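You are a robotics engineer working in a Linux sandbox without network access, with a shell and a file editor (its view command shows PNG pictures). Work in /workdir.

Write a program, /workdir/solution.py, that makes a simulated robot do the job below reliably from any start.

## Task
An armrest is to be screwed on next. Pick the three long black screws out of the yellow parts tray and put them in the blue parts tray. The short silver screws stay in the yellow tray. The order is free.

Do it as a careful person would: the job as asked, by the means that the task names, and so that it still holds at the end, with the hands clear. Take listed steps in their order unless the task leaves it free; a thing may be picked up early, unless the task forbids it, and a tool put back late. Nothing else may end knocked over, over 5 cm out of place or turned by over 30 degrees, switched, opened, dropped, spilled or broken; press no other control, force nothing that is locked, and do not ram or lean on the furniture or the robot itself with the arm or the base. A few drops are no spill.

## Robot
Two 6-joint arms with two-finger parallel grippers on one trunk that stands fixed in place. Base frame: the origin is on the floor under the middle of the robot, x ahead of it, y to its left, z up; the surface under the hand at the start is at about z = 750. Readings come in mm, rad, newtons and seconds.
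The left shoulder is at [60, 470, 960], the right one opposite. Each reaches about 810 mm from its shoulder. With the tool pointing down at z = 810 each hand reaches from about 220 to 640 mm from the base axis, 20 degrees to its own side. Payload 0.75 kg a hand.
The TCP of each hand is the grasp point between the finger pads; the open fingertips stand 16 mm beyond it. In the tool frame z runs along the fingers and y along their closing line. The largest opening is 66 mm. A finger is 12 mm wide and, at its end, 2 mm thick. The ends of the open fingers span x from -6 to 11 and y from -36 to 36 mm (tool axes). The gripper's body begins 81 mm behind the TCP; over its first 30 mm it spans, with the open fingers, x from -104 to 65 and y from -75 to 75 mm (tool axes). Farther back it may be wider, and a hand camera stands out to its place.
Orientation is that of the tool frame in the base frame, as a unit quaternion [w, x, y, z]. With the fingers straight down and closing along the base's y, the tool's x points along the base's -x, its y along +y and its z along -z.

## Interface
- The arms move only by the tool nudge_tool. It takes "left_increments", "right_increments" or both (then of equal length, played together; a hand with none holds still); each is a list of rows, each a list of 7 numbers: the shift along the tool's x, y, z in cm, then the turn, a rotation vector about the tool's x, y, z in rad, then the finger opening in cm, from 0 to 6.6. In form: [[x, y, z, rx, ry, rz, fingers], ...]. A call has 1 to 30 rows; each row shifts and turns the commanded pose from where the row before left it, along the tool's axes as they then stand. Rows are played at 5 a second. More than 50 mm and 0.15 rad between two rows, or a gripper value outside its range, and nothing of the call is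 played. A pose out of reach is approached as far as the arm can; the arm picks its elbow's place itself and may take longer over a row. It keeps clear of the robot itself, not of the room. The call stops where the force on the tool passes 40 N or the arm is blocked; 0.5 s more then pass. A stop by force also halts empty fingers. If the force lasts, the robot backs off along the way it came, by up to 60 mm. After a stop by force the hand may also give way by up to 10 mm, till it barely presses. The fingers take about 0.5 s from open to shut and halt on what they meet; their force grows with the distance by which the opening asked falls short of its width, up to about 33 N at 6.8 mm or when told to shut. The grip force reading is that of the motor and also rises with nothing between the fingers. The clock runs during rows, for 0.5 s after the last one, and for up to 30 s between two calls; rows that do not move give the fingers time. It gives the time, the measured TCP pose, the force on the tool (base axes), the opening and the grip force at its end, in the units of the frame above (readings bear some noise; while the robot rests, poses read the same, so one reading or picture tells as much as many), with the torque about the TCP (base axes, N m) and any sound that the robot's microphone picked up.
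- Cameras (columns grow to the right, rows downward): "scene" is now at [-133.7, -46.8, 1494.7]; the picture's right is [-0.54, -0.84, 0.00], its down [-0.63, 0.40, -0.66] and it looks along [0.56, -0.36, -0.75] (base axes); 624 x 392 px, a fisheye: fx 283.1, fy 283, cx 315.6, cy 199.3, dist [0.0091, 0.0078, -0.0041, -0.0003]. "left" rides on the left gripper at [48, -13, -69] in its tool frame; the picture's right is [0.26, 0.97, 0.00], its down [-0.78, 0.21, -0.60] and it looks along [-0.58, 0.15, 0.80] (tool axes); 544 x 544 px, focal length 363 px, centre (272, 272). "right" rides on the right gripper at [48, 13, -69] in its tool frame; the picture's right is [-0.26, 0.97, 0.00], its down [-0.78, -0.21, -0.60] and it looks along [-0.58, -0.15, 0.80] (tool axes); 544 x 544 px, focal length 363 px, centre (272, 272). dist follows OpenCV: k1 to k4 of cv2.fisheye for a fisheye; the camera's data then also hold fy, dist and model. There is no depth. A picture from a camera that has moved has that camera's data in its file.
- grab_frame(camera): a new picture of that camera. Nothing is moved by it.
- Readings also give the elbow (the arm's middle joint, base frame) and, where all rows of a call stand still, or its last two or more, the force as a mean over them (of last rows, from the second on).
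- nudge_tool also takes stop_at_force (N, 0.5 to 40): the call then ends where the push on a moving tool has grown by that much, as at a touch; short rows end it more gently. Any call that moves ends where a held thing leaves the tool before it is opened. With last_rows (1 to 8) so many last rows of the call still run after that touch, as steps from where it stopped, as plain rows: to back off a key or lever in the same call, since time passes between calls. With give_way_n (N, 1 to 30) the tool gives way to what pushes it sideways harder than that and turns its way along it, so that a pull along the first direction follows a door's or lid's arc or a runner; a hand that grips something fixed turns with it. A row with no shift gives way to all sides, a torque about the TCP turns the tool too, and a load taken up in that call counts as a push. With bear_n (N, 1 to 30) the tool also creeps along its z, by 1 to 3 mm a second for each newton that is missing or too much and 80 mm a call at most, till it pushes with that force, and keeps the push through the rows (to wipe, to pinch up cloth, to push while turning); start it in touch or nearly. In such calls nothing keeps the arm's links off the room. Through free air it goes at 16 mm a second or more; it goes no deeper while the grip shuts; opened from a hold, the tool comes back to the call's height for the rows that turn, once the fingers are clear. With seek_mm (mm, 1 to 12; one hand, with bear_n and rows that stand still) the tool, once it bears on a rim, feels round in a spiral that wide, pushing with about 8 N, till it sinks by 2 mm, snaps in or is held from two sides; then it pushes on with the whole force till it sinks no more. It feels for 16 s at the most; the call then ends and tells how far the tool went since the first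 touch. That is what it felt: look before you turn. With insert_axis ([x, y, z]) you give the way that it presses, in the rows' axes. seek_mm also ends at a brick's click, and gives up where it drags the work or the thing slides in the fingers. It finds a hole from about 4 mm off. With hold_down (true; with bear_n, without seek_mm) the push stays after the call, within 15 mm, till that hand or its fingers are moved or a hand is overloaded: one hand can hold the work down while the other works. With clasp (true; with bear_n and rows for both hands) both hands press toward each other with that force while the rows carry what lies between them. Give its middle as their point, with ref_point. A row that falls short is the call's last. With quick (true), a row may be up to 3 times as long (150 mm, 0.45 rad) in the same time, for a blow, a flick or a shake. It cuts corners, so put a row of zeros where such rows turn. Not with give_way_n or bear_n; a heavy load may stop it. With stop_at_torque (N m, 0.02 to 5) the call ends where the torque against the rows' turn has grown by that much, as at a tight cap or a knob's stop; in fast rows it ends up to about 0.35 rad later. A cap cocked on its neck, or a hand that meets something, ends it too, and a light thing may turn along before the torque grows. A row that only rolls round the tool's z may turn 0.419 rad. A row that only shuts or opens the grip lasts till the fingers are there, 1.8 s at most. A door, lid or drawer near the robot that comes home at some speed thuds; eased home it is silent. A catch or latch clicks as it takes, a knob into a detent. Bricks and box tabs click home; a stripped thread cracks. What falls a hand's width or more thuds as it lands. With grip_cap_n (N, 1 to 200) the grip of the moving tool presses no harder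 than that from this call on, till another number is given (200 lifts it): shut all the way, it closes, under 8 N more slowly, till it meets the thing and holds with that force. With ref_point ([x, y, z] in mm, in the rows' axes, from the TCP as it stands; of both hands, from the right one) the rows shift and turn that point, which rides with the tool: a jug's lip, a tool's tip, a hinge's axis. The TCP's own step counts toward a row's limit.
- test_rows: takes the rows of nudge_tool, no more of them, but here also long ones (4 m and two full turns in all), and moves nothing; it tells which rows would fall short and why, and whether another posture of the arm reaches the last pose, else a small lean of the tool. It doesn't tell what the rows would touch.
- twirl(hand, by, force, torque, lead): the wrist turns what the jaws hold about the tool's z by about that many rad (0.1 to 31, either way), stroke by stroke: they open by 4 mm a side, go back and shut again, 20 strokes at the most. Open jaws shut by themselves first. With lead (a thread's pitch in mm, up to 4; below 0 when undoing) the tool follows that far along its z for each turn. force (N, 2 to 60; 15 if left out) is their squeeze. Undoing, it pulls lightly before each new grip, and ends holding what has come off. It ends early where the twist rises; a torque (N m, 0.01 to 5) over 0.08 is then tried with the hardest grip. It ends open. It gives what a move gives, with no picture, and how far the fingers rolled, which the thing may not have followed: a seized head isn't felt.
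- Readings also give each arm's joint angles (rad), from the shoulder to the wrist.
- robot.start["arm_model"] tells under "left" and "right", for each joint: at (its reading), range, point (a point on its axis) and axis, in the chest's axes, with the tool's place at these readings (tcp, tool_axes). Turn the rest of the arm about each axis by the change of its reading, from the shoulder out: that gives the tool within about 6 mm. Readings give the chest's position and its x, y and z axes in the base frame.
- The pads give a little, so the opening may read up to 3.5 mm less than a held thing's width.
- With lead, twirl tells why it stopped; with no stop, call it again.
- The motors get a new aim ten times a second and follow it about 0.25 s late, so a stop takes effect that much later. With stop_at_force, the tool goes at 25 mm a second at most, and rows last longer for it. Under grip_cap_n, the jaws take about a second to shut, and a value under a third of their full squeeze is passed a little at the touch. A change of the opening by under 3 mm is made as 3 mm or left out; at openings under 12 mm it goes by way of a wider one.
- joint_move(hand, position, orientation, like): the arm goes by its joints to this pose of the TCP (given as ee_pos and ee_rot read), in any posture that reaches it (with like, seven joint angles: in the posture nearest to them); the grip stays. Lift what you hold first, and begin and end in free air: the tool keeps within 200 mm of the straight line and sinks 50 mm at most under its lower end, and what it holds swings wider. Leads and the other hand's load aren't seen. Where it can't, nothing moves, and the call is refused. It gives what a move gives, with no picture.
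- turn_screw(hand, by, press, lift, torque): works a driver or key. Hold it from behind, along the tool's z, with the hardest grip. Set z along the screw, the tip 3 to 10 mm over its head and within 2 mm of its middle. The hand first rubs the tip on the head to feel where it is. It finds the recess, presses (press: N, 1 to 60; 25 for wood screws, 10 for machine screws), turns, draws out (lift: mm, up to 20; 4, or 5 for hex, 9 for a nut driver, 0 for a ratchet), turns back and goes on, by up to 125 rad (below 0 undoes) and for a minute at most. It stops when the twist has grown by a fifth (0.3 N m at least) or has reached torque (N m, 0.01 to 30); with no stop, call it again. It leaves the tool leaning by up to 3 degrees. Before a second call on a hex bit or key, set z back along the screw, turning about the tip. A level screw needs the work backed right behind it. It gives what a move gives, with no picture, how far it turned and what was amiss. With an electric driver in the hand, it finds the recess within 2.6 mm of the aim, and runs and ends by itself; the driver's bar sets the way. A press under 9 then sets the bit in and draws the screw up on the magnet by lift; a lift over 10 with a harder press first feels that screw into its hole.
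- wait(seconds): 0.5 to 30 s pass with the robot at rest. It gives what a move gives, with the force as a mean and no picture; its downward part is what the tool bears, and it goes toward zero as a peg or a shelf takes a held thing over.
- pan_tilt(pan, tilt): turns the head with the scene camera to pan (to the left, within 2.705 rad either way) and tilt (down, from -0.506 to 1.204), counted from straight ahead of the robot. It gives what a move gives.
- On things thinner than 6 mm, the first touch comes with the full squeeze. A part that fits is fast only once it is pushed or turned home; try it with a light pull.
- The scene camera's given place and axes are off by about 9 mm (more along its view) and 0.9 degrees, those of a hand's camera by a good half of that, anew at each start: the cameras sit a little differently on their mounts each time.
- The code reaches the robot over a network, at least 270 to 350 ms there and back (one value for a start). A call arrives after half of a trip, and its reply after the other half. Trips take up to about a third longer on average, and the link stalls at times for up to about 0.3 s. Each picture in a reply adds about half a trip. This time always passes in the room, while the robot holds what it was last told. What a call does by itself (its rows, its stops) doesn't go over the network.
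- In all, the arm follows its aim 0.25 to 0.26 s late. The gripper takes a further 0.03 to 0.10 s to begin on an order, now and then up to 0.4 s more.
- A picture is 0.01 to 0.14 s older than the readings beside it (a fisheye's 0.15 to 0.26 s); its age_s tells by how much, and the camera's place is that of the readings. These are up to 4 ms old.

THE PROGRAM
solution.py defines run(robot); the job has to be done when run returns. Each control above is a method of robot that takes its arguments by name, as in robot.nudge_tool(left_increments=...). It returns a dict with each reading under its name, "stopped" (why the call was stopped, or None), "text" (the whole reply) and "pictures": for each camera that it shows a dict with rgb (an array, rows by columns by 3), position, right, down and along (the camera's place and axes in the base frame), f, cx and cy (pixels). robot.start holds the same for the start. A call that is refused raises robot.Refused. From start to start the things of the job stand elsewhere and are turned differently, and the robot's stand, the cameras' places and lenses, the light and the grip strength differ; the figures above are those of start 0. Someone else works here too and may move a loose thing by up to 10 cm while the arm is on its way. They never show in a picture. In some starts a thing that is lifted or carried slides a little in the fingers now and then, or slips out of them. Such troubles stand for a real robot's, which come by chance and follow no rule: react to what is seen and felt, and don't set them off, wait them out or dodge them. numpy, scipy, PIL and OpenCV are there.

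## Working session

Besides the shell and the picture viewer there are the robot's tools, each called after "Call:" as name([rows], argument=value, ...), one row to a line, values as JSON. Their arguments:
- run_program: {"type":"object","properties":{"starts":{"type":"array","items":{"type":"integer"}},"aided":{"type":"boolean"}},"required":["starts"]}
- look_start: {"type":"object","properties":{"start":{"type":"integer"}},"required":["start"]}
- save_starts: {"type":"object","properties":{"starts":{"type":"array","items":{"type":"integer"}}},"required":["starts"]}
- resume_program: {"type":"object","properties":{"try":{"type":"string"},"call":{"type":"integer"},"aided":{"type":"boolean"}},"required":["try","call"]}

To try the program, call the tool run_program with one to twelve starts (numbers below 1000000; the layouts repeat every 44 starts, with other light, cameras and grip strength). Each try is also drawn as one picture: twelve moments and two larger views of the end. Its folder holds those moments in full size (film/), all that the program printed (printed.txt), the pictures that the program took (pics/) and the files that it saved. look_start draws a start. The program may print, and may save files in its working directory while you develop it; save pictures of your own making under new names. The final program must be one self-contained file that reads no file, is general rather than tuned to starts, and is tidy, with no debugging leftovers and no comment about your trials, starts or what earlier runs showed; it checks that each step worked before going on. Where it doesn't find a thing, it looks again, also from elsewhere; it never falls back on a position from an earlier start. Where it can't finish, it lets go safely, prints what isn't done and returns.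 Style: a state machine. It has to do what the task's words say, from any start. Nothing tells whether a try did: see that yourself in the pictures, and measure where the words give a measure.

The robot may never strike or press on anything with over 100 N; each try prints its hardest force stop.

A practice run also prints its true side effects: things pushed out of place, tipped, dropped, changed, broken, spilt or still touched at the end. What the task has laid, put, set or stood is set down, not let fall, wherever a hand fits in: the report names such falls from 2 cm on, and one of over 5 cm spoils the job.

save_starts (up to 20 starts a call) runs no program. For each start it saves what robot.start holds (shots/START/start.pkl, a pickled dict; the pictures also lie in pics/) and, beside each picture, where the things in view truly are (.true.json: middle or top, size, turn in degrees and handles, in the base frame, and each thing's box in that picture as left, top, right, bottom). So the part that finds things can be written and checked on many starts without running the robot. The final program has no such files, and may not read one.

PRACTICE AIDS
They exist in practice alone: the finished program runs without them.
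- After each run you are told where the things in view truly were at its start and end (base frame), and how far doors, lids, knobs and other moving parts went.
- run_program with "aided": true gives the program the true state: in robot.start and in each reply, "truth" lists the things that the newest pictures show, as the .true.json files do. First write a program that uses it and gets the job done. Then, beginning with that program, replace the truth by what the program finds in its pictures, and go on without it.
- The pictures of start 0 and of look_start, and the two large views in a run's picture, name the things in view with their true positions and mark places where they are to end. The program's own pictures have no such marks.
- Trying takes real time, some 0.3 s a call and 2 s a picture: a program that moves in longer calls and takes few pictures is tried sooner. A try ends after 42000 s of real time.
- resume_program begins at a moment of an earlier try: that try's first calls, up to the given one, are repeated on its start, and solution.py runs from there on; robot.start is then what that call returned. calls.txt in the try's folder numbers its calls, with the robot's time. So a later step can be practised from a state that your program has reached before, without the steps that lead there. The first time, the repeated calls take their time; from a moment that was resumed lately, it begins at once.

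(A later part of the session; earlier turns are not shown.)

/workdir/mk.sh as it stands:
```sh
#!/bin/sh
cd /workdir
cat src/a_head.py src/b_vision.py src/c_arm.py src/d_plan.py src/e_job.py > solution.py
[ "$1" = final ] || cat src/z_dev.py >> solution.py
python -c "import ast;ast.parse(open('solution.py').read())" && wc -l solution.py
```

```bash
cd /workdir && ./mk.sh final && wc solution.py && sed -n 1,420p solution.py
```

```text
1444 solution.py
 1444  8154 68216 solution.py
"""Move the three long black screws from the yellow parts tray to the blue one.

The scene camera finds the two trays roughly. Everything finer comes from a hand camera, which is
calibrated on its own fingertips; the rim of a tray in the same picture tells how far the hand
truly lies from its reading. Where no one hand reaches both a screw and the blue tray, the screw
is laid on the bench for the other hand. Lengths are in mm and angles in rad, in the base frame
unless a name or comment says otherwise.
"""
from dataclasses import dataclass, replace
from enum import Enum, auto
from functools import partial

import cv2
import numpy as np
from scipy.ndimage import map_coordinates
from scipy.optimize import least_squares
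from scipy.spatial.transform import Rotation

# ---------------------------------------------------------------- the things and the hand

SCREWS_WANTED = 3
BENCH = 750.0
RIM = BENCH + 26.0
TRAY_FLOOR = BENCH + 4.0
TRAY_HALF = np.array([65.0, 50.0])
TRAY_CORNER = 12.0
TRAY_WALL = (6.2, 3.5)             # how far inside the outline the wall ends, at the floor and the rim

SCREW_TILT = np.radians(10)        # a lying screw rests on its tip and the edge of its head
SHANK_HEIGHT = 4.7                 # of the middle of the shank over what the screw lies on
SHANK_PROFILE = [(-10.0, 2.3), (-9.3, 2.9), (10.0, 2.9)]           # (along the axis, radius)
HEAD_PROFILE = [(10.0, 5.6), (10.8, 6.3), (12.0, 6.1), (13.2, 4.7), (14.0, 2.4)]

TIP = np.array([3.5, 0.0, 16.0])   # the point between the fingertips, from the TCP in tool axes
UP = np.array([0.0, 0.0, 1.0])
FINGERS_DOWN = np.diag([-1.0, 1.0, -1.0])
SHUT, RELEASE_OPEN, WIDE_OPEN = 0.0, 18.0, 66.0
ON_SHANK, ON_HEAD = 6.0, 12.0


def turn(vector):
    return Rotation.from_rotvec(vector).as_matrix()


def turn_between(first, second):
    """The rotation vector, in the axes of `first`, that takes `first` to `second`."""
    return Rotation.from_matrix(first.T @ second).as_rotvec()


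def length(vectors):
    return np.linalg.norm(vectors, axis=-1)


def unit(vectors):
    return vectors / np.maximum(length(vectors)[..., None], 1e-9)


def wrapped(angle):
    return (angle + np.pi) % (2 * np.pi) - np.pi


def placed(points, x, y, yaw, z):
    """Points given in a thing's own frame, once it stands at x, y, z and is turned by yaw."""
    cos, sin = np.cos(yaw), np.sin(yaw)
    return points @ np.array([[cos, sin, 0], [-sin, cos, 0], [0, 0, 1]]) + [x, y, z]


def level_grid(middle, half_size, step, z):
    """A square of points at height z; x runs along its columns and y along its rows."""
    offsets = np.arange(-half_size, half_size + step / 2, step)
    x, y = np.meshgrid(middle[0] + offsets, middle[1] + offsets)
    return np.stack([x, y, np.full_like(x, z, dtype=float)], axis=-1)


def finger(side, opening, heights):
    """Corners of one finger's cross sections so far back from its end (from TIP, tool axes)."""
    return np.array([[x, side * (opening / 2 + y), -h] for h in heights
                     for x in (5.0 + 0.2 * h, -4.9 - 0.36 * h) for y in (0.1 * h, 1.7 + 0.445 * h)])


def fingers(opening, heights):
    return np.vstack([finger(side, opening, heights) for side in (-1, 1)])


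def finger_root(side, opening):
    """Corners of the block that a finger stands on (from TIP, tool axes)."""
    return np.array([[x, side * (opening / 2 + y), -h] for y in (6, 38)
                     for x, h in [(15, 51), (19, 58), (20, 70), (-30, 70)]])


def screw_part(profile):
    """Surface points of a turned part of a lying screw whose head points along +x."""
    around = np.linspace(0, 2 * np.pi, 16, endpoint=False)
    points = np.array([[u, r * np.cos(a), r * np.sin(a)] for u, r in profile for a in around])
    return points @ turn([0, -SCREW_TILT, 0]).T + SHANK_HEIGHT * UP


SCREW_PARTS = [screw_part(SHANK_PROFILE), screw_part(HEAD_PROFILE)]
SCREW_SURFACE = screw_part([(u, 2.9) for u in range(-10, 10, 2)] + HEAD_PROFILE)
SCREW_AXIS = np.array([np.cos(SCREW_TILT), 0.0, np.sin(SCREW_TILT)])
SCREW_ENDS = np.outer([-9.0, 11.0], SCREW_AXIS) + SHANK_HEIGHT * UP
SCREW_END_RADII = np.array([3.0, 6.5])
SCREW_CREST = SCREW_ENDS[1] + SCREW_END_RADII[1] * UP
TRAY_TOP = np.array([[*(np.multiply(corner, TRAY_HALF - TRAY_CORNER)
                        + TRAY_CORNER * np.array([np.cos(a), np.sin(a)])), RIM - BENCH]
                     for k, corner in enumerate([(1, 1), (-1, 1), (-1, -1), (1, -1)])
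                     for a in np.linspace(k, k + 1, 6) * np.pi / 2])
TRAY_BODY = np.vstack([TRAY_TOP, TRAY_TOP * [1, 1, 0]])


@dataclass
class Tray:
    colour: str
    xy: np.ndarray
    yaw: float

    def outside_by(self, points):
        """The level distance of points from the tray's outline, below zero inside it."""
        cos, sin = np.cos(self.yaw), np.sin(self.yaw)
        local = (points[..., :2] - self.xy) @ np.array([[cos, -sin], [sin, cos]])
        beyond = np.abs(local) - (TRAY_HALF - TRAY_CORNER)
        return length(np.maximum(beyond, 0)) + np.minimum(beyond.max(axis=-1), 0) - TRAY_CORNER

    def mouth(self, margin):
        """The inner edge of the rim, drawn in by a margin."""
        inset = (TRAY_WALL[1] + margin) / TRAY_HALF
        return placed(TRAY_TOP * np.append(1 - inset, 1), *self.xy, self.yaw, BENCH)

    def holds(self, point):
        return bool(self.outside_by(point) < 0)


@dataclass(eq=False)
class Screw:
    xy: np.ndarray      # the middle of the shank
    yaw: float          # from the tip towards the head
    floor: float        # the height of what it lies on

    def placed(self, points):
        return placed(points, *self.xy, self.yaw, self.floor)

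    def carried(self, before, after):
        """Where the screw is once the tray that it lies in has gone from one place to another."""
        turned = after.yaw - before.yaw
        xy = placed(np.append(self.xy - before.xy, 0), *after.xy, turned, 0)[:2]
        return replace(self, xy=xy, yaw=self.yaw + turned)


def floor_under(point, trays):
    return TRAY_FLOOR if any(tray.holds(point) for tray in trays) else BENCH


class Setback(Exception):
    """A step did not work out as planned."""


class Slipped(Setback):
    """The screw has left the fingers."""


# ---------------------------------------------------------------- seeing

GLARE = 250.0


def camera_pose(picture):
    axes = np.array([picture["right"], picture["down"], picture["along"]], float).T
    return np.array(picture["position"], float), Rotation.from_matrix(axes).as_matrix()


class View:
    """A picture, with the measures of colour that tell the trays from the wood."""

    def __init__(self, picture):
        self.picture = picture
        smooth = cv2.GaussianBlur(picture["rgb"].astype(np.float32), (0, 0), 0.8)
        red, green, blue = np.log(smooth + 10).transpose(2, 0, 1)
        self.value = smooth.max(axis=2)
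        self.colours = {"yellow": green - blue, "blue": blue - red}
        self.shades = {"yellow": green, "blue": blue}
        self.covered = np.zeros(self.value.shape, bool)
        self.darkness = -self.value / np.percentile(self.value, 85)
        self.lit = self.darkness < -0.3
        self.wood = {}

    def project(self, points):
        raise NotImplementedError

    def sample(self, image, points):
        """What an image of this view holds where the points show; zero outside the picture."""
        pixels = self.project(points).astype(np.float32)
        return cv2.remap(image.astype(np.float32), pixels[..., 0], pixels[..., 1], cv2.INTER_LINEAR)

    def measure_wood(self):
        warm = self.lit & ~self.covered & (self.colours["blue"] < np.median(self.colours["blue"]))
        return {name: float(np.median(image[warm])) for name, image in self.colours.items()}

    def wooden(self, points):
        """Which points show something as warm in colour as the bench, unlike the floor beyond it."""
        return self.sample(self.lit & (self.colours["blue"] < self.wood["blue"] + 0.2), points) > 0.9

    def tray_mask(self, colour):
        if colour == "yellow":
            least = max(self.wood[colour] + 0.25, 0.45)
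        else:
            least = min(self.wood[colour] + 0.75, 0.3)
        return (self.colours[colour] > least) & self.lit & ~self.covered


class SceneView(View):
    """A picture of the fisheye on the head."""

    def __init__(self, picture):
        super().__init__(picture)
        self.centre, self.axes = camera_pose(picture)
        self.covered = ~self.lit
        bench = level_grid([500, 0], 200, 5, BENCH)
        warm = self.sample(self.colours["blue"], bench) < -0.2
        warm &= self.sample(self.lit, bench) > 0.9
        self.wood = {name: float(np.median(self.sample(image, bench)[warm])) if warm.any() else 0.0
                     for name, image in self.colours.items()}

    def bare(self, points):
        """Which points show bare wood."""
        return np.all([np.abs(self.sample(self.colours[name], points) - self.wood[name]) < 0.15
                       for name in self.wood] + [self.sample(self.lit, points) > 0.9], axis=0)

    def project(self, points):
        picture = self.picture
        seen = (points - self.centre) @ self.axes
        angle = np.arctan2(np.linalg.norm(seen[..., :2], axis=-1), seen[..., 2])
        radius = angle * (1 + sum(k * angle ** (2 * i + 2) for i, k in enumerate(picture["dist"])))
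        return (unit(seen[..., :2]) * radius[..., None] * [picture["f"], picture["fy"]]
                + [picture["cx"] - 0.5, picture["cy"] - 0.5])


class HandView(View):
    """A picture of a hand camera.

    `fault` is what the arm's reading is wrong by: a tilt about x, a tilt about y and a height.
    The level place and heading of the fingertips are taken as read, so that whatever is found in
    the picture is found where this hand has to go to reach it.
    """

    def __init__(self, picture, arm):
        super().__init__(picture)
        self.read_tip, self.read_rot, self.opening = arm.read_tip, arm.read_rot, arm.opening
        self.camera_axes, self.wood = arm.camera_axes, arm.wood
        self.fault = arm.fault.copy()
        self.mount(arm.camera_place)

    def mount(self, camera_place):
        self.camera_place = camera_place
        covered = np.zeros(self.value.shape, np.uint8)
        for side in (-1, 1):
            for part in (finger(side, self.opening, (0, 55)), finger_root(side, self.opening)):
                fill_hull(covered, self.pinhole((part - camera_place) @ self.camera_axes))
        self.covered = grown(covered, 3)

    def keep_to(self, corners):
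        """Count all that does not show through an opening as hidden."""
        opening = np.zeros(self.value.shape, np.uint8)
        fill_hull(opening, self.project(corners))
        self.covered = self.covered | (opening == 0)

    def hand(self, fault=None):
        """The true place of the fingertips and the true tool axes."""
        fault = self.fault if fault is None else fault
        return self.read_tip + fault[2] * UP, turn([fault[0], fault[1], 0]) @ self.read_rot

    def camera(self, fault=None):
        tip, rot = self.hand(fault)
        return tip + rot @ self.camera_place, rot @ self.camera_axes

    @property
    def centre(self):
        return self.camera()[0]

    def pinhole(self, seen):
        picture = self.picture
        return (seen[..., :2] / np.maximum(seen[..., 2:], 5.0) * picture["f"]
                + [picture["cx"] - 0.5, picture["cy"] - 0.5])

    def project(self, points, fault=None):
        centre, axes = self.camera(fault)
        return self.pinhole((points - centre) @ axes)

    def scale_at(self, point):
        """How many pixels a millimetre takes up at a point."""
        centre, axes = self.camera()
        return self.picture["f"] / max((point - centre) @ axes[:, 2], 50.0)

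    def on_level(self, pixel, z):
        """The point at height z that shows at a pixel; None if the pixel looks too near level."""
        picture = self.picture
        centre, axes = self.camera()
        ray = unit(axes @ [pixel[0] + 0.5 - picture["cx"], pixel[1] + 0.5 - picture["cy"],
                           picture["f"]])
        return centre + ray * (z - centre[2]) / ray[2] if ray[2] < -0.25 else None

    def shows(self, pixels):
        """Which pixels lie within the picture and are not hidden by the fingers."""
        columns, rows = np.round(pixels).astype(int).T
        height, width = self.covered.shape
        inside = (columns > 1) & (columns < width - 2) & (rows > 1) & (rows < height - 2)
        return inside & ~self.covered[rows.clip(0, height - 1), columns.clip(0, width - 1)]


def grown(mask, pixels):
    return cv2.dilate(mask.astype(np.uint8), np.ones((2 * int(pixels) + 1,) * 2, np.uint8)) > 0


def fill_hull(image, pixels):
    hull = cv2.convexHull(np.round(np.clip(pixels, -9000, 9000) * 8).astype(np.int32))
    cv2.fillConvexPoly(image, hull, 1, shift=3)


def outline(parts, to_pixels, spacing):
    """Model points along the outline of some convex parts, with their outward normals in pixels."""
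    hulls, found = [], []
    for corners in parts:
        pixels = to_pixels(corners)
        order = cv2.convexHull(pixels.astype(np.float32), returnPoints=False)[:, 0]
        order = np.append(order, order[0])
        edges = np.diff(pixels[order], axis=0)
        run = np.append(0, np.cumsum(np.linalg.norm(edges, axis=1)))
        along = np.arange(spacing / 2, run[-1], max(spacing, run[-1] / 400))
        points = np.stack([np.interp(along, run, axis) for axis in corners[order].T], axis=1)
        normals = unit(edges[np.searchsorted(run, along) - 1] @ np.array([[0, -1], [1, 0]]))
        hulls.append(pixels[order].astype(np.float32))
        found.append((points, normals))
    for i, (points, normals) in enumerate(found):
        free = np.array([all(cv2.pointPolygonTest(hull, tuple(pixel), True) < -1.5
                             for j, hull in enumerate(hulls) if j != i)
                         for pixel in to_pixels(points).tolist()], bool)
        found[i] = points[free], normals[free]
    return np.vstack([points for points, _ in found]), np.vstack([normals for _, normals in found])


def fit_outline(parts, to_pixels, image, usable, guess, prior, spread, reaches, spacing=4.0,
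                tolerance=1.3):
    """Fit a model's outline to the edges where `image` falls off outwards.

    to_pixels(parameters, points) draws the model and usable(points, pixels) tells which points
    count. Each round looks for edges within one of `reaches` (pixels). Returns the parameters,
    the number of outline points in view and the share of them that lie on an edge.
    """
    best, in_view, misses = np.array(guess, float), 0, np.array([])
    for reach in reaches:
        points, normals = outline(parts, lambda p: to_pixels(best, p), spacing)
        pixels = to_pixels(best, points)
        keep = usable(points, pixels)
        points, normals, pixels, in_view = points[keep], normals[keep], pixels[keep], keep.sum()
        if in_view < 6:
            return best, in_view, 0.0
        steps = np.arange(-reach - 1, reach + 1.1, 0.5)
        line = pixels[:, None] + normals[:, None] * steps[:, None]
        profile = map_coordinates(image, [line[..., 1], line[..., 0]], order=1, mode="nearest")
        fall = -np.gradient(profile, axis=1)
        fall *= usable(np.repeat(points, len(steps), axis=0), line.reshape(-1, 2)).reshape(fall.shape)
        peak = fall[:, 1:-1].argmax(axis=1) + 1
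        before, at, after = (fall[np.arange(in_view), peak + k] for k in (-1, 0, 1))
        shift = np.clip(0.5 * (before - after) / np.minimum(before - 2 * at + after, -1e-6), -1, 1)
        edges = pixels + normals * (steps[peak] + 0.5 * shift)[:, None]
        clear = at > 0.012

        def residuals(parameters):
            off = ((edges - to_pixels(parameters, points)) * normals).sum(axis=1)[clear]
            softness = max(0.8, reach / 4)
            robust = np.sign(off) * np.sqrt(np.log1p((off / softness) ** 2))
            return np.concatenate([robust, (parameters - prior) / spread])

        best = least_squares(residuals, best, x_scale=spread, max_nfev=12).x
        misses = ((edges - to_pixels(best, points)) * normals).sum(axis=1)[clear]
    return best, in_view, float((np.abs(misses) < tolerance).sum() / in_view)


def find_camera_place(view):
    """Where the camera truly sits on the hand, from the fingertips in its picture, or None."""
    span, nominal = 30.0, view.camera_place
    parts = [finger(side, view.opening, (0, span)) for side in (-1, 1)]

    def to_pixels(place, points):
        return view.pinhole((points - place) @ view.camera_axes)

    def usable(points, pixels):
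        return (points[:, 2] > 1 - span) & (np.abs(pixels - 272) < 268).all(axis=1)

    fits = [fit_outline(parts, to_pixels, view.darkness, usable, nominal + offset, nominal,
                        np.full(3, 8.0), (30, 15, 6, 3))
            for offset in ([0, 0, 0], [0, 0, -8], [0, 0, 8], [7, 0, 0], [-7, 0, 0])]
    place, _, share = max(fits, key=lambda fit: fit[2])
    return place if share > 0.7 else None


def spot_tray(view, colour, middle, half_size, last=None):
    """The best rough place for a tray around `middle`, and the share of it seen in its colour."""
    step = 3.0
    grid, mask = level_grid(middle, half_size, step, RIM - 2), view.tray_mask(colour)
    coloured = view.sample(mask, grid)
    other = view.sample(view.lit & ~view.covered & ~mask & (view.value < GLARE), grid)
    window = level_grid([0, 0], 108, step, 0)
    best = None
    for yaw in np.arange(-90, 90, 5) * np.pi / 180 + (last.yaw if last else 0):
        outside = Tray(colour, np.zeros(2), yaw).outside_by(window)
        body = (outside < 0) / np.count_nonzero(outside < 0)
        halo = ((outside > 6) & (outside < 30)) / np.count_nonzero(outside < 0)
        seen, bare, spilt = (cv2.filter2D(image, -1, kernel, borderType=cv2.BORDER_CONSTANT)
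                             for image, kernel in ((coloured, body), (other, body), (coloured, halo)))
        score = seen - 0.5 * bare - 0.5 * spilt
        if last:
            score -= 0.0003 * np.linalg.norm(grid[..., :2] - last.xy, axis=-1)
            score -= 0.04 * abs(yaw - last.yaw)
        cell = np.unravel_index(score.argmax(), score.shape)
        if best is None or score[cell] > best[0]:
            best = score[cell], Tray(colour, grid[cell][:2], yaw), float(seen[cell])
    return best[1:]


def fit_tray(view, tray):
```

```bash
cd /workdir && sed -n 420,930p solution.py
```

```text
def fit_tray(view, tray):
    """Fit the rim of a tray that shows nearly whole. Returns it with the reading's fault, or None."""
    def to_pixels(parameters, points):
        return view.project(placed(points, *parameters[:3], BENCH), parameters[3:])

    def usable(_, pixels):
        return view.shows(pixels)

    colour = view.colours[tray.colour]
    prior = np.array([*tray.xy, tray.yaw, *view.fault])
    spread = np.array([20, 20, 0.15, 0.04, 0.04, 8])
    rough, _, _ = fit_outline([TRAY_TOP], to_pixels, colour, usable, prior, prior, spread,
                              (40, 26, 16, 10), spacing=6.0)
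    fine, in_view, share = fit_outline([TRAY_TOP], to_pixels,
                                       colour + 0.7 * view.shades[tray.colour], usable,
                                       rough, prior, spread, (8, 4, 2), spacing=6.0)
    rim = to_pixels(fine, TRAY_TOP).astype(np.float32)
    if 6.0 * in_view < 0.6 * cv2.arcLength(rim, True) or share < 0.65:
        return None
    mask = view.tray_mask(tray.colour)
    body = np.zeros(mask.shape, np.uint8)
    fill_hull(body, to_pixels(fine, TRAY_BODY))
    if (mask & (body > 0)).sum() < 0.85 * (mask & grown(body, 30)).sum() + 1:
        return None
    return Tray(tray.colour, fine[:2], fine[2]), fine[3:]


def dark_patches(view, around):
    """How much darker than its ground each pixel is, for things of a screw's width near a place."""
    size = int(16 * view.scale_at(np.append(around, BENCH))) | 1
    ground = cv2.morphologyEx(view.value, cv2.MORPH_CLOSE,
                              cv2.getStructuringElement(cv2.MORPH_ELLIPSE, (size, size)))
    return np.clip((0.7 - (view.value + 2) / (ground + 2)) / 0.25, 0, 1) * ~view.covered


def find_black_screws(view, trays, around, radius):
    """The black screws that lie within `radius` of a place."""
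    dark = dark_patches(view, around)
    count, labels, boxes, middles = cv2.connectedComponentsWithStats((dark > 0.5).astype(np.uint8))
    screws = []
    for label in range(1, count):
        spot = view.on_level(middles[label], TRAY_FLOOR + SHANK_HEIGHT)
        if spot is None or length(spot[:2] - around) > radius:
            continue
        scale = view.scale_at(spot)
        if not 45 < boxes[label, cv2.CC_STAT_AREA] / scale ** 2 < 900:
            continue
        left = grown(labels == label, 2) * dark
        while left.sum() / scale ** 2 > 45:
            guess = Screw(spot[:2], 0.0, floor_under(spot, trays))
            screw = match_screw(view, left, guess, np.arange(24) * np.pi / 12)
            if screw is None or not stands_out(view, screw):
                break
            left = left * ~grown(screw_shape(view, screw, dark.shape), 2)
            if all(length(screw.xy - other.xy) > 5 for other in screws):
                screws.append(screw)
    return screws


def track_screw(view, last, trays):
    """A known screw in a close view, where a wall or a finger may hide much of it; or None."""
    for tray in trays:
        if tray.holds(last.xy):
            view.keep_to(tray.mouth(2.0))
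    screw = match_screw(view, dark_patches(view, last.xy), last, np.linspace(-0.3, 0.3, 5))
    return screw if screw and length(screw.xy - last.xy) < 16 else None


def find_silver_screws(view, tray, black):
    """The other small, sharp things in a tray. Each is given twice, crosswise, for want of a heading."""
    grid = level_grid(tray.xy, 80, 1.0, TRAY_FLOOR + 4)
    colour = view.sample(view.colours[tray.colour], grid)
    inside = tray.outside_by(grid) < -11
    detail = np.abs(colour - cv2.GaussianBlur(colour, (0, 0), 1.5)) / np.median(colour[inside])
    inside &= ~grown(view.sample(view.covered, grid) > 0, 4)
    for screw in black:
        inside &= length(grid[..., :2] - screw.placed(2 * SCREW_AXIS)[:2]) > 17
    detail = cv2.GaussianBlur(detail, (0, 0), 2.5) * inside
    sharp = detail > max(0.09, 0.6 * detail.max())
    middles = cv2.connectedComponentsWithStats(sharp.astype(np.uint8))[3][1:]
    return [Screw(grid[0, 0, :2] + middle, yaw, TRAY_FLOOR)
            for middle in middles for yaw in (0, np.pi / 2)]


def screw_shape(view, screw, size, origin=(0, 0)):
    shape = np.zeros(size, np.uint8)
    for part in SCREW_PARTS:
        fill_hull(shape, view.project(screw.placed(part)) - origin)
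    return shape > 0


def match_screw(view, dark, guess, turns):
    """The lying screw near `guess`, turned by one of `turns`, that best explains what is dark."""
    middle = guess.placed(SHANK_HEIGHT * UP)
    anchor, scale = view.project(middle), view.scale_at(middle)
    half, margin = int(24 * scale), int(44 * scale)
    column, row = np.round(anchor).astype(int)
    if not (0 <= row < dark.shape[0] and 0 <= column < dark.shape[1]):
        return None
    window = np.s_[max(row - margin, 0):row + margin, max(column - margin, 0):column + margin]
    patch, known = dark[window].astype(np.float32), (~view.covered[window]).astype(np.float32)
    rows, columns = np.mgrid[:dark.shape[0], :dark.shape[1]][(slice(None), *window)]
    away = np.hypot(rows - row, columns - column) / scale
    best = (0.0,)
    for yaw in guess.yaw + turns:
        shape = screw_shape(view, replace(guess, yaw=yaw), (2 * half + 1,) * 2, anchor - half)
        body, halo = (part / np.float32(shape.sum())
                      for part in (shape, grown(shape, 1.75 * scale) & ~shape))
        filled, visible, spilt = (cv2.filter2D(image, -1, kernel, borderType=cv2.BORDER_CONSTANT)
                                  for image, kernel in ((patch, body), (known, body), (patch, halo)))
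        score = filled - 0.7 * (visible - filled) - 0.4 * spilt - (away / 35) ** 2
        cell = np.unravel_index(score.argmax(), score.shape)
        if score[cell] > best[0]:
            best = score[cell], yaw, (columns[cell], rows[cell])
    middle = view.on_level(best[2], middle[2]) if best[0] > 0.15 else None
    if middle is None:
        return None
    screw, share = fit_screw(view, Screw(middle[:2], best[1], guess.floor))
    shape = screw_shape(view, screw, dark.shape)
    seen = shape & ~view.covered
    if share < 0.45 or seen.sum() < 0.25 * shape.sum() + 1 or dark[seen].mean() < 0.6:
        return None
    return screw


def stands_out(view, screw):
    """Whether most of a screw shows, with much lighter ground around it, unlike a shadow or a slot."""
    shape = screw_shape(view, screw, view.value.shape)
    scale = view.scale_at(np.append(screw.xy, screw.floor))
    seen = shape & ~view.covered
    around = grown(shape, 3.5 * scale) & ~grown(shape, 1.75 * scale) & ~view.covered
    lighter = view.value[around] + 4 > 1.9 * (np.median(view.value[seen]) + 4)
    return seen.sum() > 0.55 * shape.sum() and lighter.sum() > 0.65 * around.sum()


def on_bench(view, screw):
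    """Whether a screw lies on the wood and has two ends, unlike the shadow along a tray's foot."""
    stretches = np.add.outer([-18.5, 0.0, 22.5], np.linspace(-3.5, 3.5, 8))
    line = screw.placed(SHANK_HEIGHT * UP + stretches[..., None] * SCREW_AXIS)
    before, own, beyond = np.median(view.sample(view.value, line), axis=1) + 4
    return (screw.floor == BENCH and min(before, beyond) > 2.2 * own
            and view.wooden(level_grid(screw.xy, 24, 3, BENCH)).mean() > 0.3)


def fit_screw(view, screw):
    """Fit a screw's outline near `screw`. Returns it with the share of its outline on edges."""
    def to_pixels(parameters, points):
        return view.project(placed(points, *parameters, screw.floor))

    prior = np.array([*screw.xy, screw.yaw])
    fit, _, share = fit_outline(SCREW_PARTS, to_pixels, view.darkness,
                                lambda _, pixels: view.shows(pixels), prior, prior,
                                np.array([5, 5, 0.15]), (7, 4, 3), spacing=2.5, tolerance=2.0)
    return Screw(fit[:2], fit[2], screw.floor), share


# ---------------------------------------------------------------- moving

# What friction lets each joint differ from its aim by, from the waist to the wrist's roll. A joint
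# that turns forward sits at the first figure and one that turns back at the second. The shoulder
# turns back to lift the arm, and then lags the more the farther out the wrist is.
LAG_FORWARD = np.array([-0.003, -0.002, -0.007, -0.004, -0.004, -0.004])
LAG_BACK = np.array([0.003, 0.0, 0.007, 0.004, 0.004, 0.004])
LIFTING_LAG = 8e-5          # for each mm of that distance
SHOULDER = np.eye(6)[1]
ROW_SHIFT, ROW_TURN, ROWS_PER_CALL = 45.0, 0.14, 30
PRESS = 4.2                 # by how much at a time the fingertips aim lower, to come to rest on a floor


class Chain:
    """The links of an arm: waist, shoulder, elbow, and a wrist that rolls, bends and rolls."""

    def __init__(self, start, hand):
        model = start["arm_model"][hand]
        shoulder, elbow, wrist = np.array(model["point"])[[1, 3, 5]]
        self.shoulder = shoulder + start["chest position"]
        self.upper_arm, self.forearm = length(elbow - shoulder), length(wrist - elbow)
        self.hand = TIP + [0, 0, length(model["tcp"] - wrist)]
        self.lowest_shoulder = (np.arccos(unit(elbow - shoulder)[2])
                                + model["range"][1][1] - model["at"][1])

    def stretch(self, tip, rot):
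        """The distance from the shoulder to the wrist."""
        return length(tip - rot @ self.hand - self.shoulder)

    def lever(self, joints):
        """The level distance from the shoulder to the wrist."""
        return self.upper_arm * np.sin(joints[1]) + self.forearm * np.sin(joints[1] + joints[2])

    def lowered(self, tip, rot):
        """A pose after the shoulder has let it down by PRESS."""
        return self.pose(self.joints(tip, rot) + SHOULDER * PRESS / length((tip - self.shoulder)[:2]))

    def pose(self, joints):
        waist, shoulder, elbow = joints[:3]
        upper, fore = (Rotation.from_euler("ZY", [waist, angle]).as_matrix()
                       for angle in (shoulder, shoulder + elbow))
        rot = fore @ Rotation.from_euler("ZYZ", joints[3:]).as_matrix()
        wrist = self.shoulder + upper[:, 2] * self.upper_arm + fore[:, 2] * self.forearm
        return wrist + rot @ self.hand, rot

    def joints(self, tip, rot):
        """The joint angles for one pose or many; out of reach, for the nearest to it."""
        a, b = self.upper_arm, self.forearm
        wrist = tip - rot @ self.hand - self.shoulder
        span = np.clip(length(wrist), 100, a + b - 5)
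        waist = np.arctan2(wrist[..., 1], wrist[..., 0])
        shoulder = (np.arctan2(length(wrist[..., :2]), wrist[..., 2])
                    - np.arccos((a * a + span * span - b * b) / (2 * a * span)))
        elbow = np.arccos((span * span - a * a - b * b) / (2 * a * b))
        fore = Rotation.from_euler("ZY", np.stack([waist, shoulder + elbow], axis=-1)).as_matrix()
        m = np.swapaxes(fore, -1, -2) @ rot
        return np.stack([waist, shoulder, elbow, np.arctan2(m[..., 1, 2], m[..., 0, 2]),
                         np.arccos(np.clip(m[..., 2, 2], -1, 1)),
                         np.arctan2(m[..., 2, 1], -m[..., 2, 0])], axis=-1)


class Arm:
    """One arm with its camera. `tip` and `rot` are where it truly is, as far as that is known."""

    def __init__(self, robot, hand):
        self.robot, self.hand = robot, hand
        self.chain = Chain(robot.start, hand)
        self.fault, self.height_bias = np.zeros(3), 0.0
        self.read(robot.start)
        self.aim, self.lag = (self.read_tip, self.read_rot), np.zeros(6)
        self.asked_opening, self.holding = WIDE_OPEN, False
        centre, axes = camera_pose(robot.start["pictures"][hand])
        self.camera_axes = self.read_rot.T @ axes
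        self.stated_place = self.camera_place = (centre - self.read_tip) @ self.read_rot
        self.calibrated, self.wood = False, None

    def read(self, reply):
        w, x, y, z = reply[f"{self.hand}_ee_rot"]
        self.read_rot = Rotation.from_quat([x, y, z, w]).as_matrix()
        self.read_tip = reply[f"{self.hand}_ee_pos"] + self.read_rot @ TIP
        self.opening = reply[f"{self.hand}_grip_width"]

    @property
    def tip(self):
        return self.read_tip + self.fault[2] * UP

    @property
    def rot(self):
        return turn([*self.fault[:2], 0]) @ self.read_rot

    def as_read(self, tips, rots):
        """What the arm reads when it truly is at one pose or many."""
        return tips - self.fault[2] * UP, turn([*self.fault[:2], 0]).T @ rots

    def look(self):
        picture = self.robot.grab_frame(camera=self.hand)["pictures"][self.hand]
        centre, axes = camera_pose(picture)
        self.read_rot = axes @ self.camera_axes.T
        self.read_tip = centre - self.read_rot @ self.stated_place
        view = HandView(picture, self)
        if not self.calibrated and not self.holding:
            place = find_camera_place(view)
            if place is not None:
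                self.camera_place, self.calibrated = place, True
                view.mount(place)
        if self.wood is None:
            self.wood = view.wood = view.measure_wood()
        return view

    def take_bearings(self, fault):
        """Adopt the fault that a tray's rim has shown, less what touches have shown to be wrong."""
        self.fault = fault - self.height_bias * UP

    def note_touch(self, early):
        """Learn from a touch on a clear floor that came so many mm earlier than foreseen."""
        change = np.clip(early - np.clip(early, -1.5, 1.5), -7, 7)
        self.height_bias += change
        self.fault = self.fault - change * UP

    def move(self, tip, rot, opening=None, pace=40.0, press=False):
        """Take the fingertips along a straight line, at about `pace` mm a row.

        With `press` they aim a little under that line and bear lightly on what is there.
        Friction can read as a force that stops a call, so a stopped move is tried again.
        """
        if opening is not None:
            self.asked_opening = opening
        for _ in range(2 if tip[2] < min(self.tip[2] - 5, RIM + 15) else 5):
            aims, lag = self.path(*self.as_read(tip, rot), pace)
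            if self.play([self.chain.lowered(*aim) for aim in aims] if press else aims):
                self.lag = lag
                if not press:
                    self.correct_aim()
                return
            if self.holding:
                self.grip(SHUT)
        raise Setback(f"the {self.hand} arm was stopped")

    def touch_down(self, tip, rot, most_steps=4):
        """Lower the fingers until they rest on something. Returns how much higher than `tip` that is."""
        self.move(tip + PRESS * UP, rot, pace=8.0, press=True)
        for _ in range(most_steps):
            height = self.tip[2]
            self.play([self.chain.lowered(*self.aim)] * 3)
            if height - self.tip[2] < 0.4 * PRESS:
                break
        return self.tip[2] - tip[2]

    def grip(self, opening, sway=0.0):
        """Open or shut the fingers in steps.

        A finger that slides on a light tray takes it along. So the wrist can swing the fingertips by
        up to `sway` mm along their closing line, in step with that finger, which then stays put.
        """
        self.asked_opening = opening
        for sway in (sway, 0.0, 0.0):
            count = int(abs(opening - self.opening) / 3.2) + 1
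            steps = [*np.linspace(self.opening, opening, count).clip(0, WIDE_OPEN)[1:], opening, opening]
            (tip, rot), hand = self.aim, self.chain.hand
            shifts = np.sign(sway) * np.minimum(np.abs(self.opening - np.array(steps)) / 2 + 1, abs(sway))
            swung = [rot @ turn([-shift / hand[2], 0, 0]) for shift in shifts]
            if self.play([(tip + (now - rot) @ hand, now) for now in swung], steps):
                return
        raise Setback(f"the {self.hand} fingers were stopped")

    def path(self, tip, rot, pace):
        """The aims that lead the reading to a pose despite friction, and the joints' lag there."""
        chain, lag = self.chain, self.lag
        first, last = chain.joints(self.read_tip, self.read_rot), chain.joints(tip, rot)
        rows = max(length(tip - self.read_tip) / pace, np.abs(last - first).max() / 0.16)
        aims, before, lifting = [], first, max(LIFTING_LAG, lag[1] / chain.lever(first))
        for part in (1 - np.cos(np.linspace(0, np.pi, int(1.3 * rows) + 4)[1:])) / 2:
            joints = chain.joints(self.read_tip + part * (tip - self.read_tip),
                                  chain.pose(first + part * (last - first))[1])
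            lag = np.clip(lag - 12 * (joints - before), LAG_FORWARD,
                          LAG_BACK + SHOULDER * lifting * chain.lever(joints))
            aims.append(chain.pose(joints - lag))
            before = joints
        return aims + aims[-1:], lag

    def play(self, aims, openings=None):
        """Send the aim through these poses. Returns whether all rows were played."""
        rows, openings = [], openings or [self.asked_opening] * len(aims)
        for (tip, rot), (next_tip, next_rot), opening in zip([self.aim] + aims, aims, openings):
            shift = next_tip - next_rot @ TIP - tip + rot @ TIP
            twist = turn_between(rot, next_rot)
            count = int(max(length(shift) / ROW_SHIFT, length(twist) / ROW_TURN)) + 1
            rows += [[*(shift @ rot @ turn(twist * k / count) / count / 10).tolist(),
                      *(twist / count).tolist(), opening / 10] for k in range(count)]
        whole = True
        for call in np.array_split(np.array(rows), -(-len(rows) // ROWS_PER_CALL)):
            reply = self.robot.nudge_tool(**{f"{self.hand}_increments": call.tolist()})
            self.read(reply)
            whole = not reply["stopped"] and "out of reach" not in reply["text"]
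            if not whole:
                break
        if whole:
            self.aim = aims[-1]
        else:
            self.aim, self.lag = (self.read_tip, self.read_rot), np.zeros(6)
        if self.holding and self.opening < 1.0:
            self.holding = False
            raise Slipped("the screw slipped out of the fingers")
        return whole

    def correct_aim(self):
        """Rows only change the aim, so keep the record of it in step with where the arm rests.

        The lag is steady only where the shoulder has been sinking; elsewhere just gross errors count,
        and the rest is put down to the shoulder's friction.
        """
        joints = self.chain.joints(self.read_tip, self.read_rot)
        tip, rot = self.chain.pose(joints - self.lag)
        error = tip - self.aim[0]
        if self.lag[1] == LAG_FORWARD[1] or length(error) > 12:
            self.aim = (self.aim[0] + 0.7 * error,
                        self.aim[1] @ turn(0.7 * turn_between(self.aim[1], rot)))
        else:
            self.lag[1] = joints[1] - self.chain.joints(*self.aim)[1]

    def rise(self, height):
        """Lift the fingertips straight up to a height, without bending the elbow."""
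        for _ in range(3):
            if self.tip[2] > height - 3:
                break
            tip = np.append(self.tip[:2], height)
            outward = unit((tip - self.chain.shoulder) * [1, 1, 0])
            bend = self.chain.stretch(self.tip, self.rot) - self.chain.stretch(tip, self.rot)
            self.move(tip + (bend + 0.5) * outward, self.rot, pace=20.0)

    def park(self):
        place = np.array([330.0, 400.0 * np.sign(self.chain.shoulder[1]), 1005.0])
        if length(self.tip - place) > 30:
            self.rise(RIM + 60)
            self.move(place, FINGERS_DOWN, WIDE_OPEN)


# ---------------------------------------------------------------- planning

# The lowest corners of the hand's body: its camera, its rail and its bracket (from TIP, tool axes).
HAND_BODY = np.array([[x, side * y, z] for side in (-1, 1) for x, y, z in
                      [(57, 30, -85), (15, 75, -97), (-25, 75, -97), (-107, 25, -106)]], float)
SURVEY_RAY = np.array([-np.sin(0.35), 0.0, np.cos(0.35)])     # clear of the fingers, tool axes
SURVEY_DISTANCE = 220.0
GRIP_PLACES = (-3.0, 0.0, 7.5, 10.5)      # along a screw's axis: two on the shank, two at the head
GRASP_OPENINGS = (13.0, 16.0, 19.0, 23.0)
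NUDGE_PLACES = (-8.0, -5.0, -2.5, 0.0, 2.5)       # across a screw, from the crest of its head
NUDGE_STROKE = 11.0                       # how far beyond that crest the stroke ends
NUDGE_COST, WORST_COST = 18.0, 30.0


@dataclass
class Plan:
    tip: np.ndarray
    rot: np.ndarray
    opening: float
    cost: float

    def raised(self, height):
        """The place so much higher, back along the fingers' line."""
        return self.tip + height * self.rot[:, 2] / self.rot[2, 2]

    def following(self, before, after):
        """The same pose with respect to a screw that is now seen at another place."""
        turned = wrapped(after.yaw - before.yaw)
        tip = placed(self.tip - [*before.xy, 0], *after.xy, turned, 0)
        return replace(self, tip=tip, rot=turn(turned * UP) @ self.rot)


def hand_turns(arm, point, heading, sideways):
    """Tool orientations of all headings, upright or leaning outward and up to `sideways` off that."""
    outward = np.arctan2(*(point[:2] - arm.chain.shoulder[:2])[::-1])
    leans = [np.zeros(3)] + [lean * np.array([np.sin(way), -np.cos(way), 0])
                             for way in outward + np.arange(-sideways, sideways + 0.1, np.pi / 9)
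                             for lean in np.radians(np.arange(4, 45, 4))]
    headings = turn(np.outer(heading + np.arange(36) * np.pi / 18, UP)) @ FINGERS_DOWN
    return (turn(leans)[:, None] @ headings).reshape(-1, 3, 3)


def carried_points(points, tips, rots):
    """Points of the hand (from TIP, tool axes) for each of many poses."""
    return tips[:, None] + points @ np.swapaxes(rots, 1, 2)


def excess(value, limit, scale):
    return (np.maximum(value - limit, 0) / scale) ** 2


def posture_cost(arm, tips, rots):
    """How hard poses are on the arm: stretched out, leaning, or near the end of the wrist's roll."""
    read = arm.as_read(tips, rots)
    stretch, joints = arm.chain.stretch(*read), arm.chain.joints(*read)
    spare, roll = arm.chain.lowest_shoulder - joints[:, 1], np.abs(joints[:, 5])
    cost = (excess(stretch, 550, 25) + excess(stretch, 580, 8) + excess(-spare, -0.07, 0.03)
            + excess(np.arccos(-rots[:, 2, 2].clip(-1, 1)), 0, 0.5) + excess(roll, 1.6, 1.5))
    return np.where((stretch < 596) & (spare > 0.025) & (roll < 2.85), cost, np.inf)


def wall_gap(points, trays, target):
    """The room between points and the walls of the trays, for a hand that works at `target`."""
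    gap, above = np.inf, points[..., 2] - RIM
    for tray in trays:
        level = tray.outside_by(points)
        if tray.holds(target):
            level = -level - np.interp(points[..., 2], (TRAY_FLOOR, RIM), TRAY_WALL)
        gap = np.minimum(gap, np.where(above > 0, np.hypot(np.maximum(level, 0), above), level))
    return gap


def finger_gap(tips, rots, opening, trays, target):
    edges = fingers(opening, [0, *np.arange(12, 42, 1.5), *range(42, 72, 3)])
    return wall_gap(carried_points(edges, tips, rots), trays, target).min(axis=1)


def crowding_cost(tips, rots, opening, trays, screws, target, ease):
    """How much nearer than `ease` the open fingers come to walls; likewise for screws and the body."""
    gap = finger_gap(tips, rots, opening, trays, target)
    cost = np.where(gap > -0.5, excess(-gap, -ease, 0.4 * ease), np.inf)
    ends = carried_points(fingers(opening, (0, 6, 12)), tips, rots)
    for screw in screws:
        gaps = length(ends[:, :, None] - screw.placed(SCREW_ENDS)) - SCREW_END_RADII
        cost += excess(-gaps.min(axis=(1, 2)), -6, 3)
    body = carried_points(HAND_BODY, tips, rots)
    room = body[..., 2] - BENCH
    for tray in trays:
        room = np.minimum(room, np.maximum(tray.outside_by(body) - 15, body[..., 2] - RIM))
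    return cost + excess(-room.min(axis=1), -18, 4)


def cheapest(tips, rots, opening, cost, further_cost, best=None):
    """The best pose, or None. `further_cost` is slow, so it is asked only while it can matter."""
    order = np.argsort(cost)
    for batch in np.array_split(order, len(order) // 300 + 1):
        limit = best.cost if best else WORST_COST
        if cost[batch[0]] >= limit:
            break
        total = cost[batch] + further_cost(tips[batch], rots[batch], opening)
        if total.min() < limit:
            best = Plan(tips[batch[total.argmin()]], rots[batch[total.argmin()]], opening, total.min())
    return best


def roll_cost(arm, tips, rots):
    """How far the wrist has to roll from where it is."""
    now = arm.chain.joints(arm.tip, arm.rot)[5]
    return 0.1 * np.abs(arm.chain.joints(tips, rots)[:, 5] - now)


def plan_survey(arm, point, shunned=()):
    """A pose whose camera looks steeply down on a point, not from the `shunned` orientations."""
    rots = hand_turns(arm, point, 0.0, 0.0)
    rays = rots @ SURVEY_RAY
    tips = [*point[:2], TRAY_FLOOR] - SURVEY_DISTANCE * rays - rots @ arm.camera_place
    cost = (posture_cost(arm, tips, rots) + excess(np.arccos(-rays[:, 2].clip(-1, 1)), 0.15, 0.25)
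            + roll_cost(arm, tips, rots))
```

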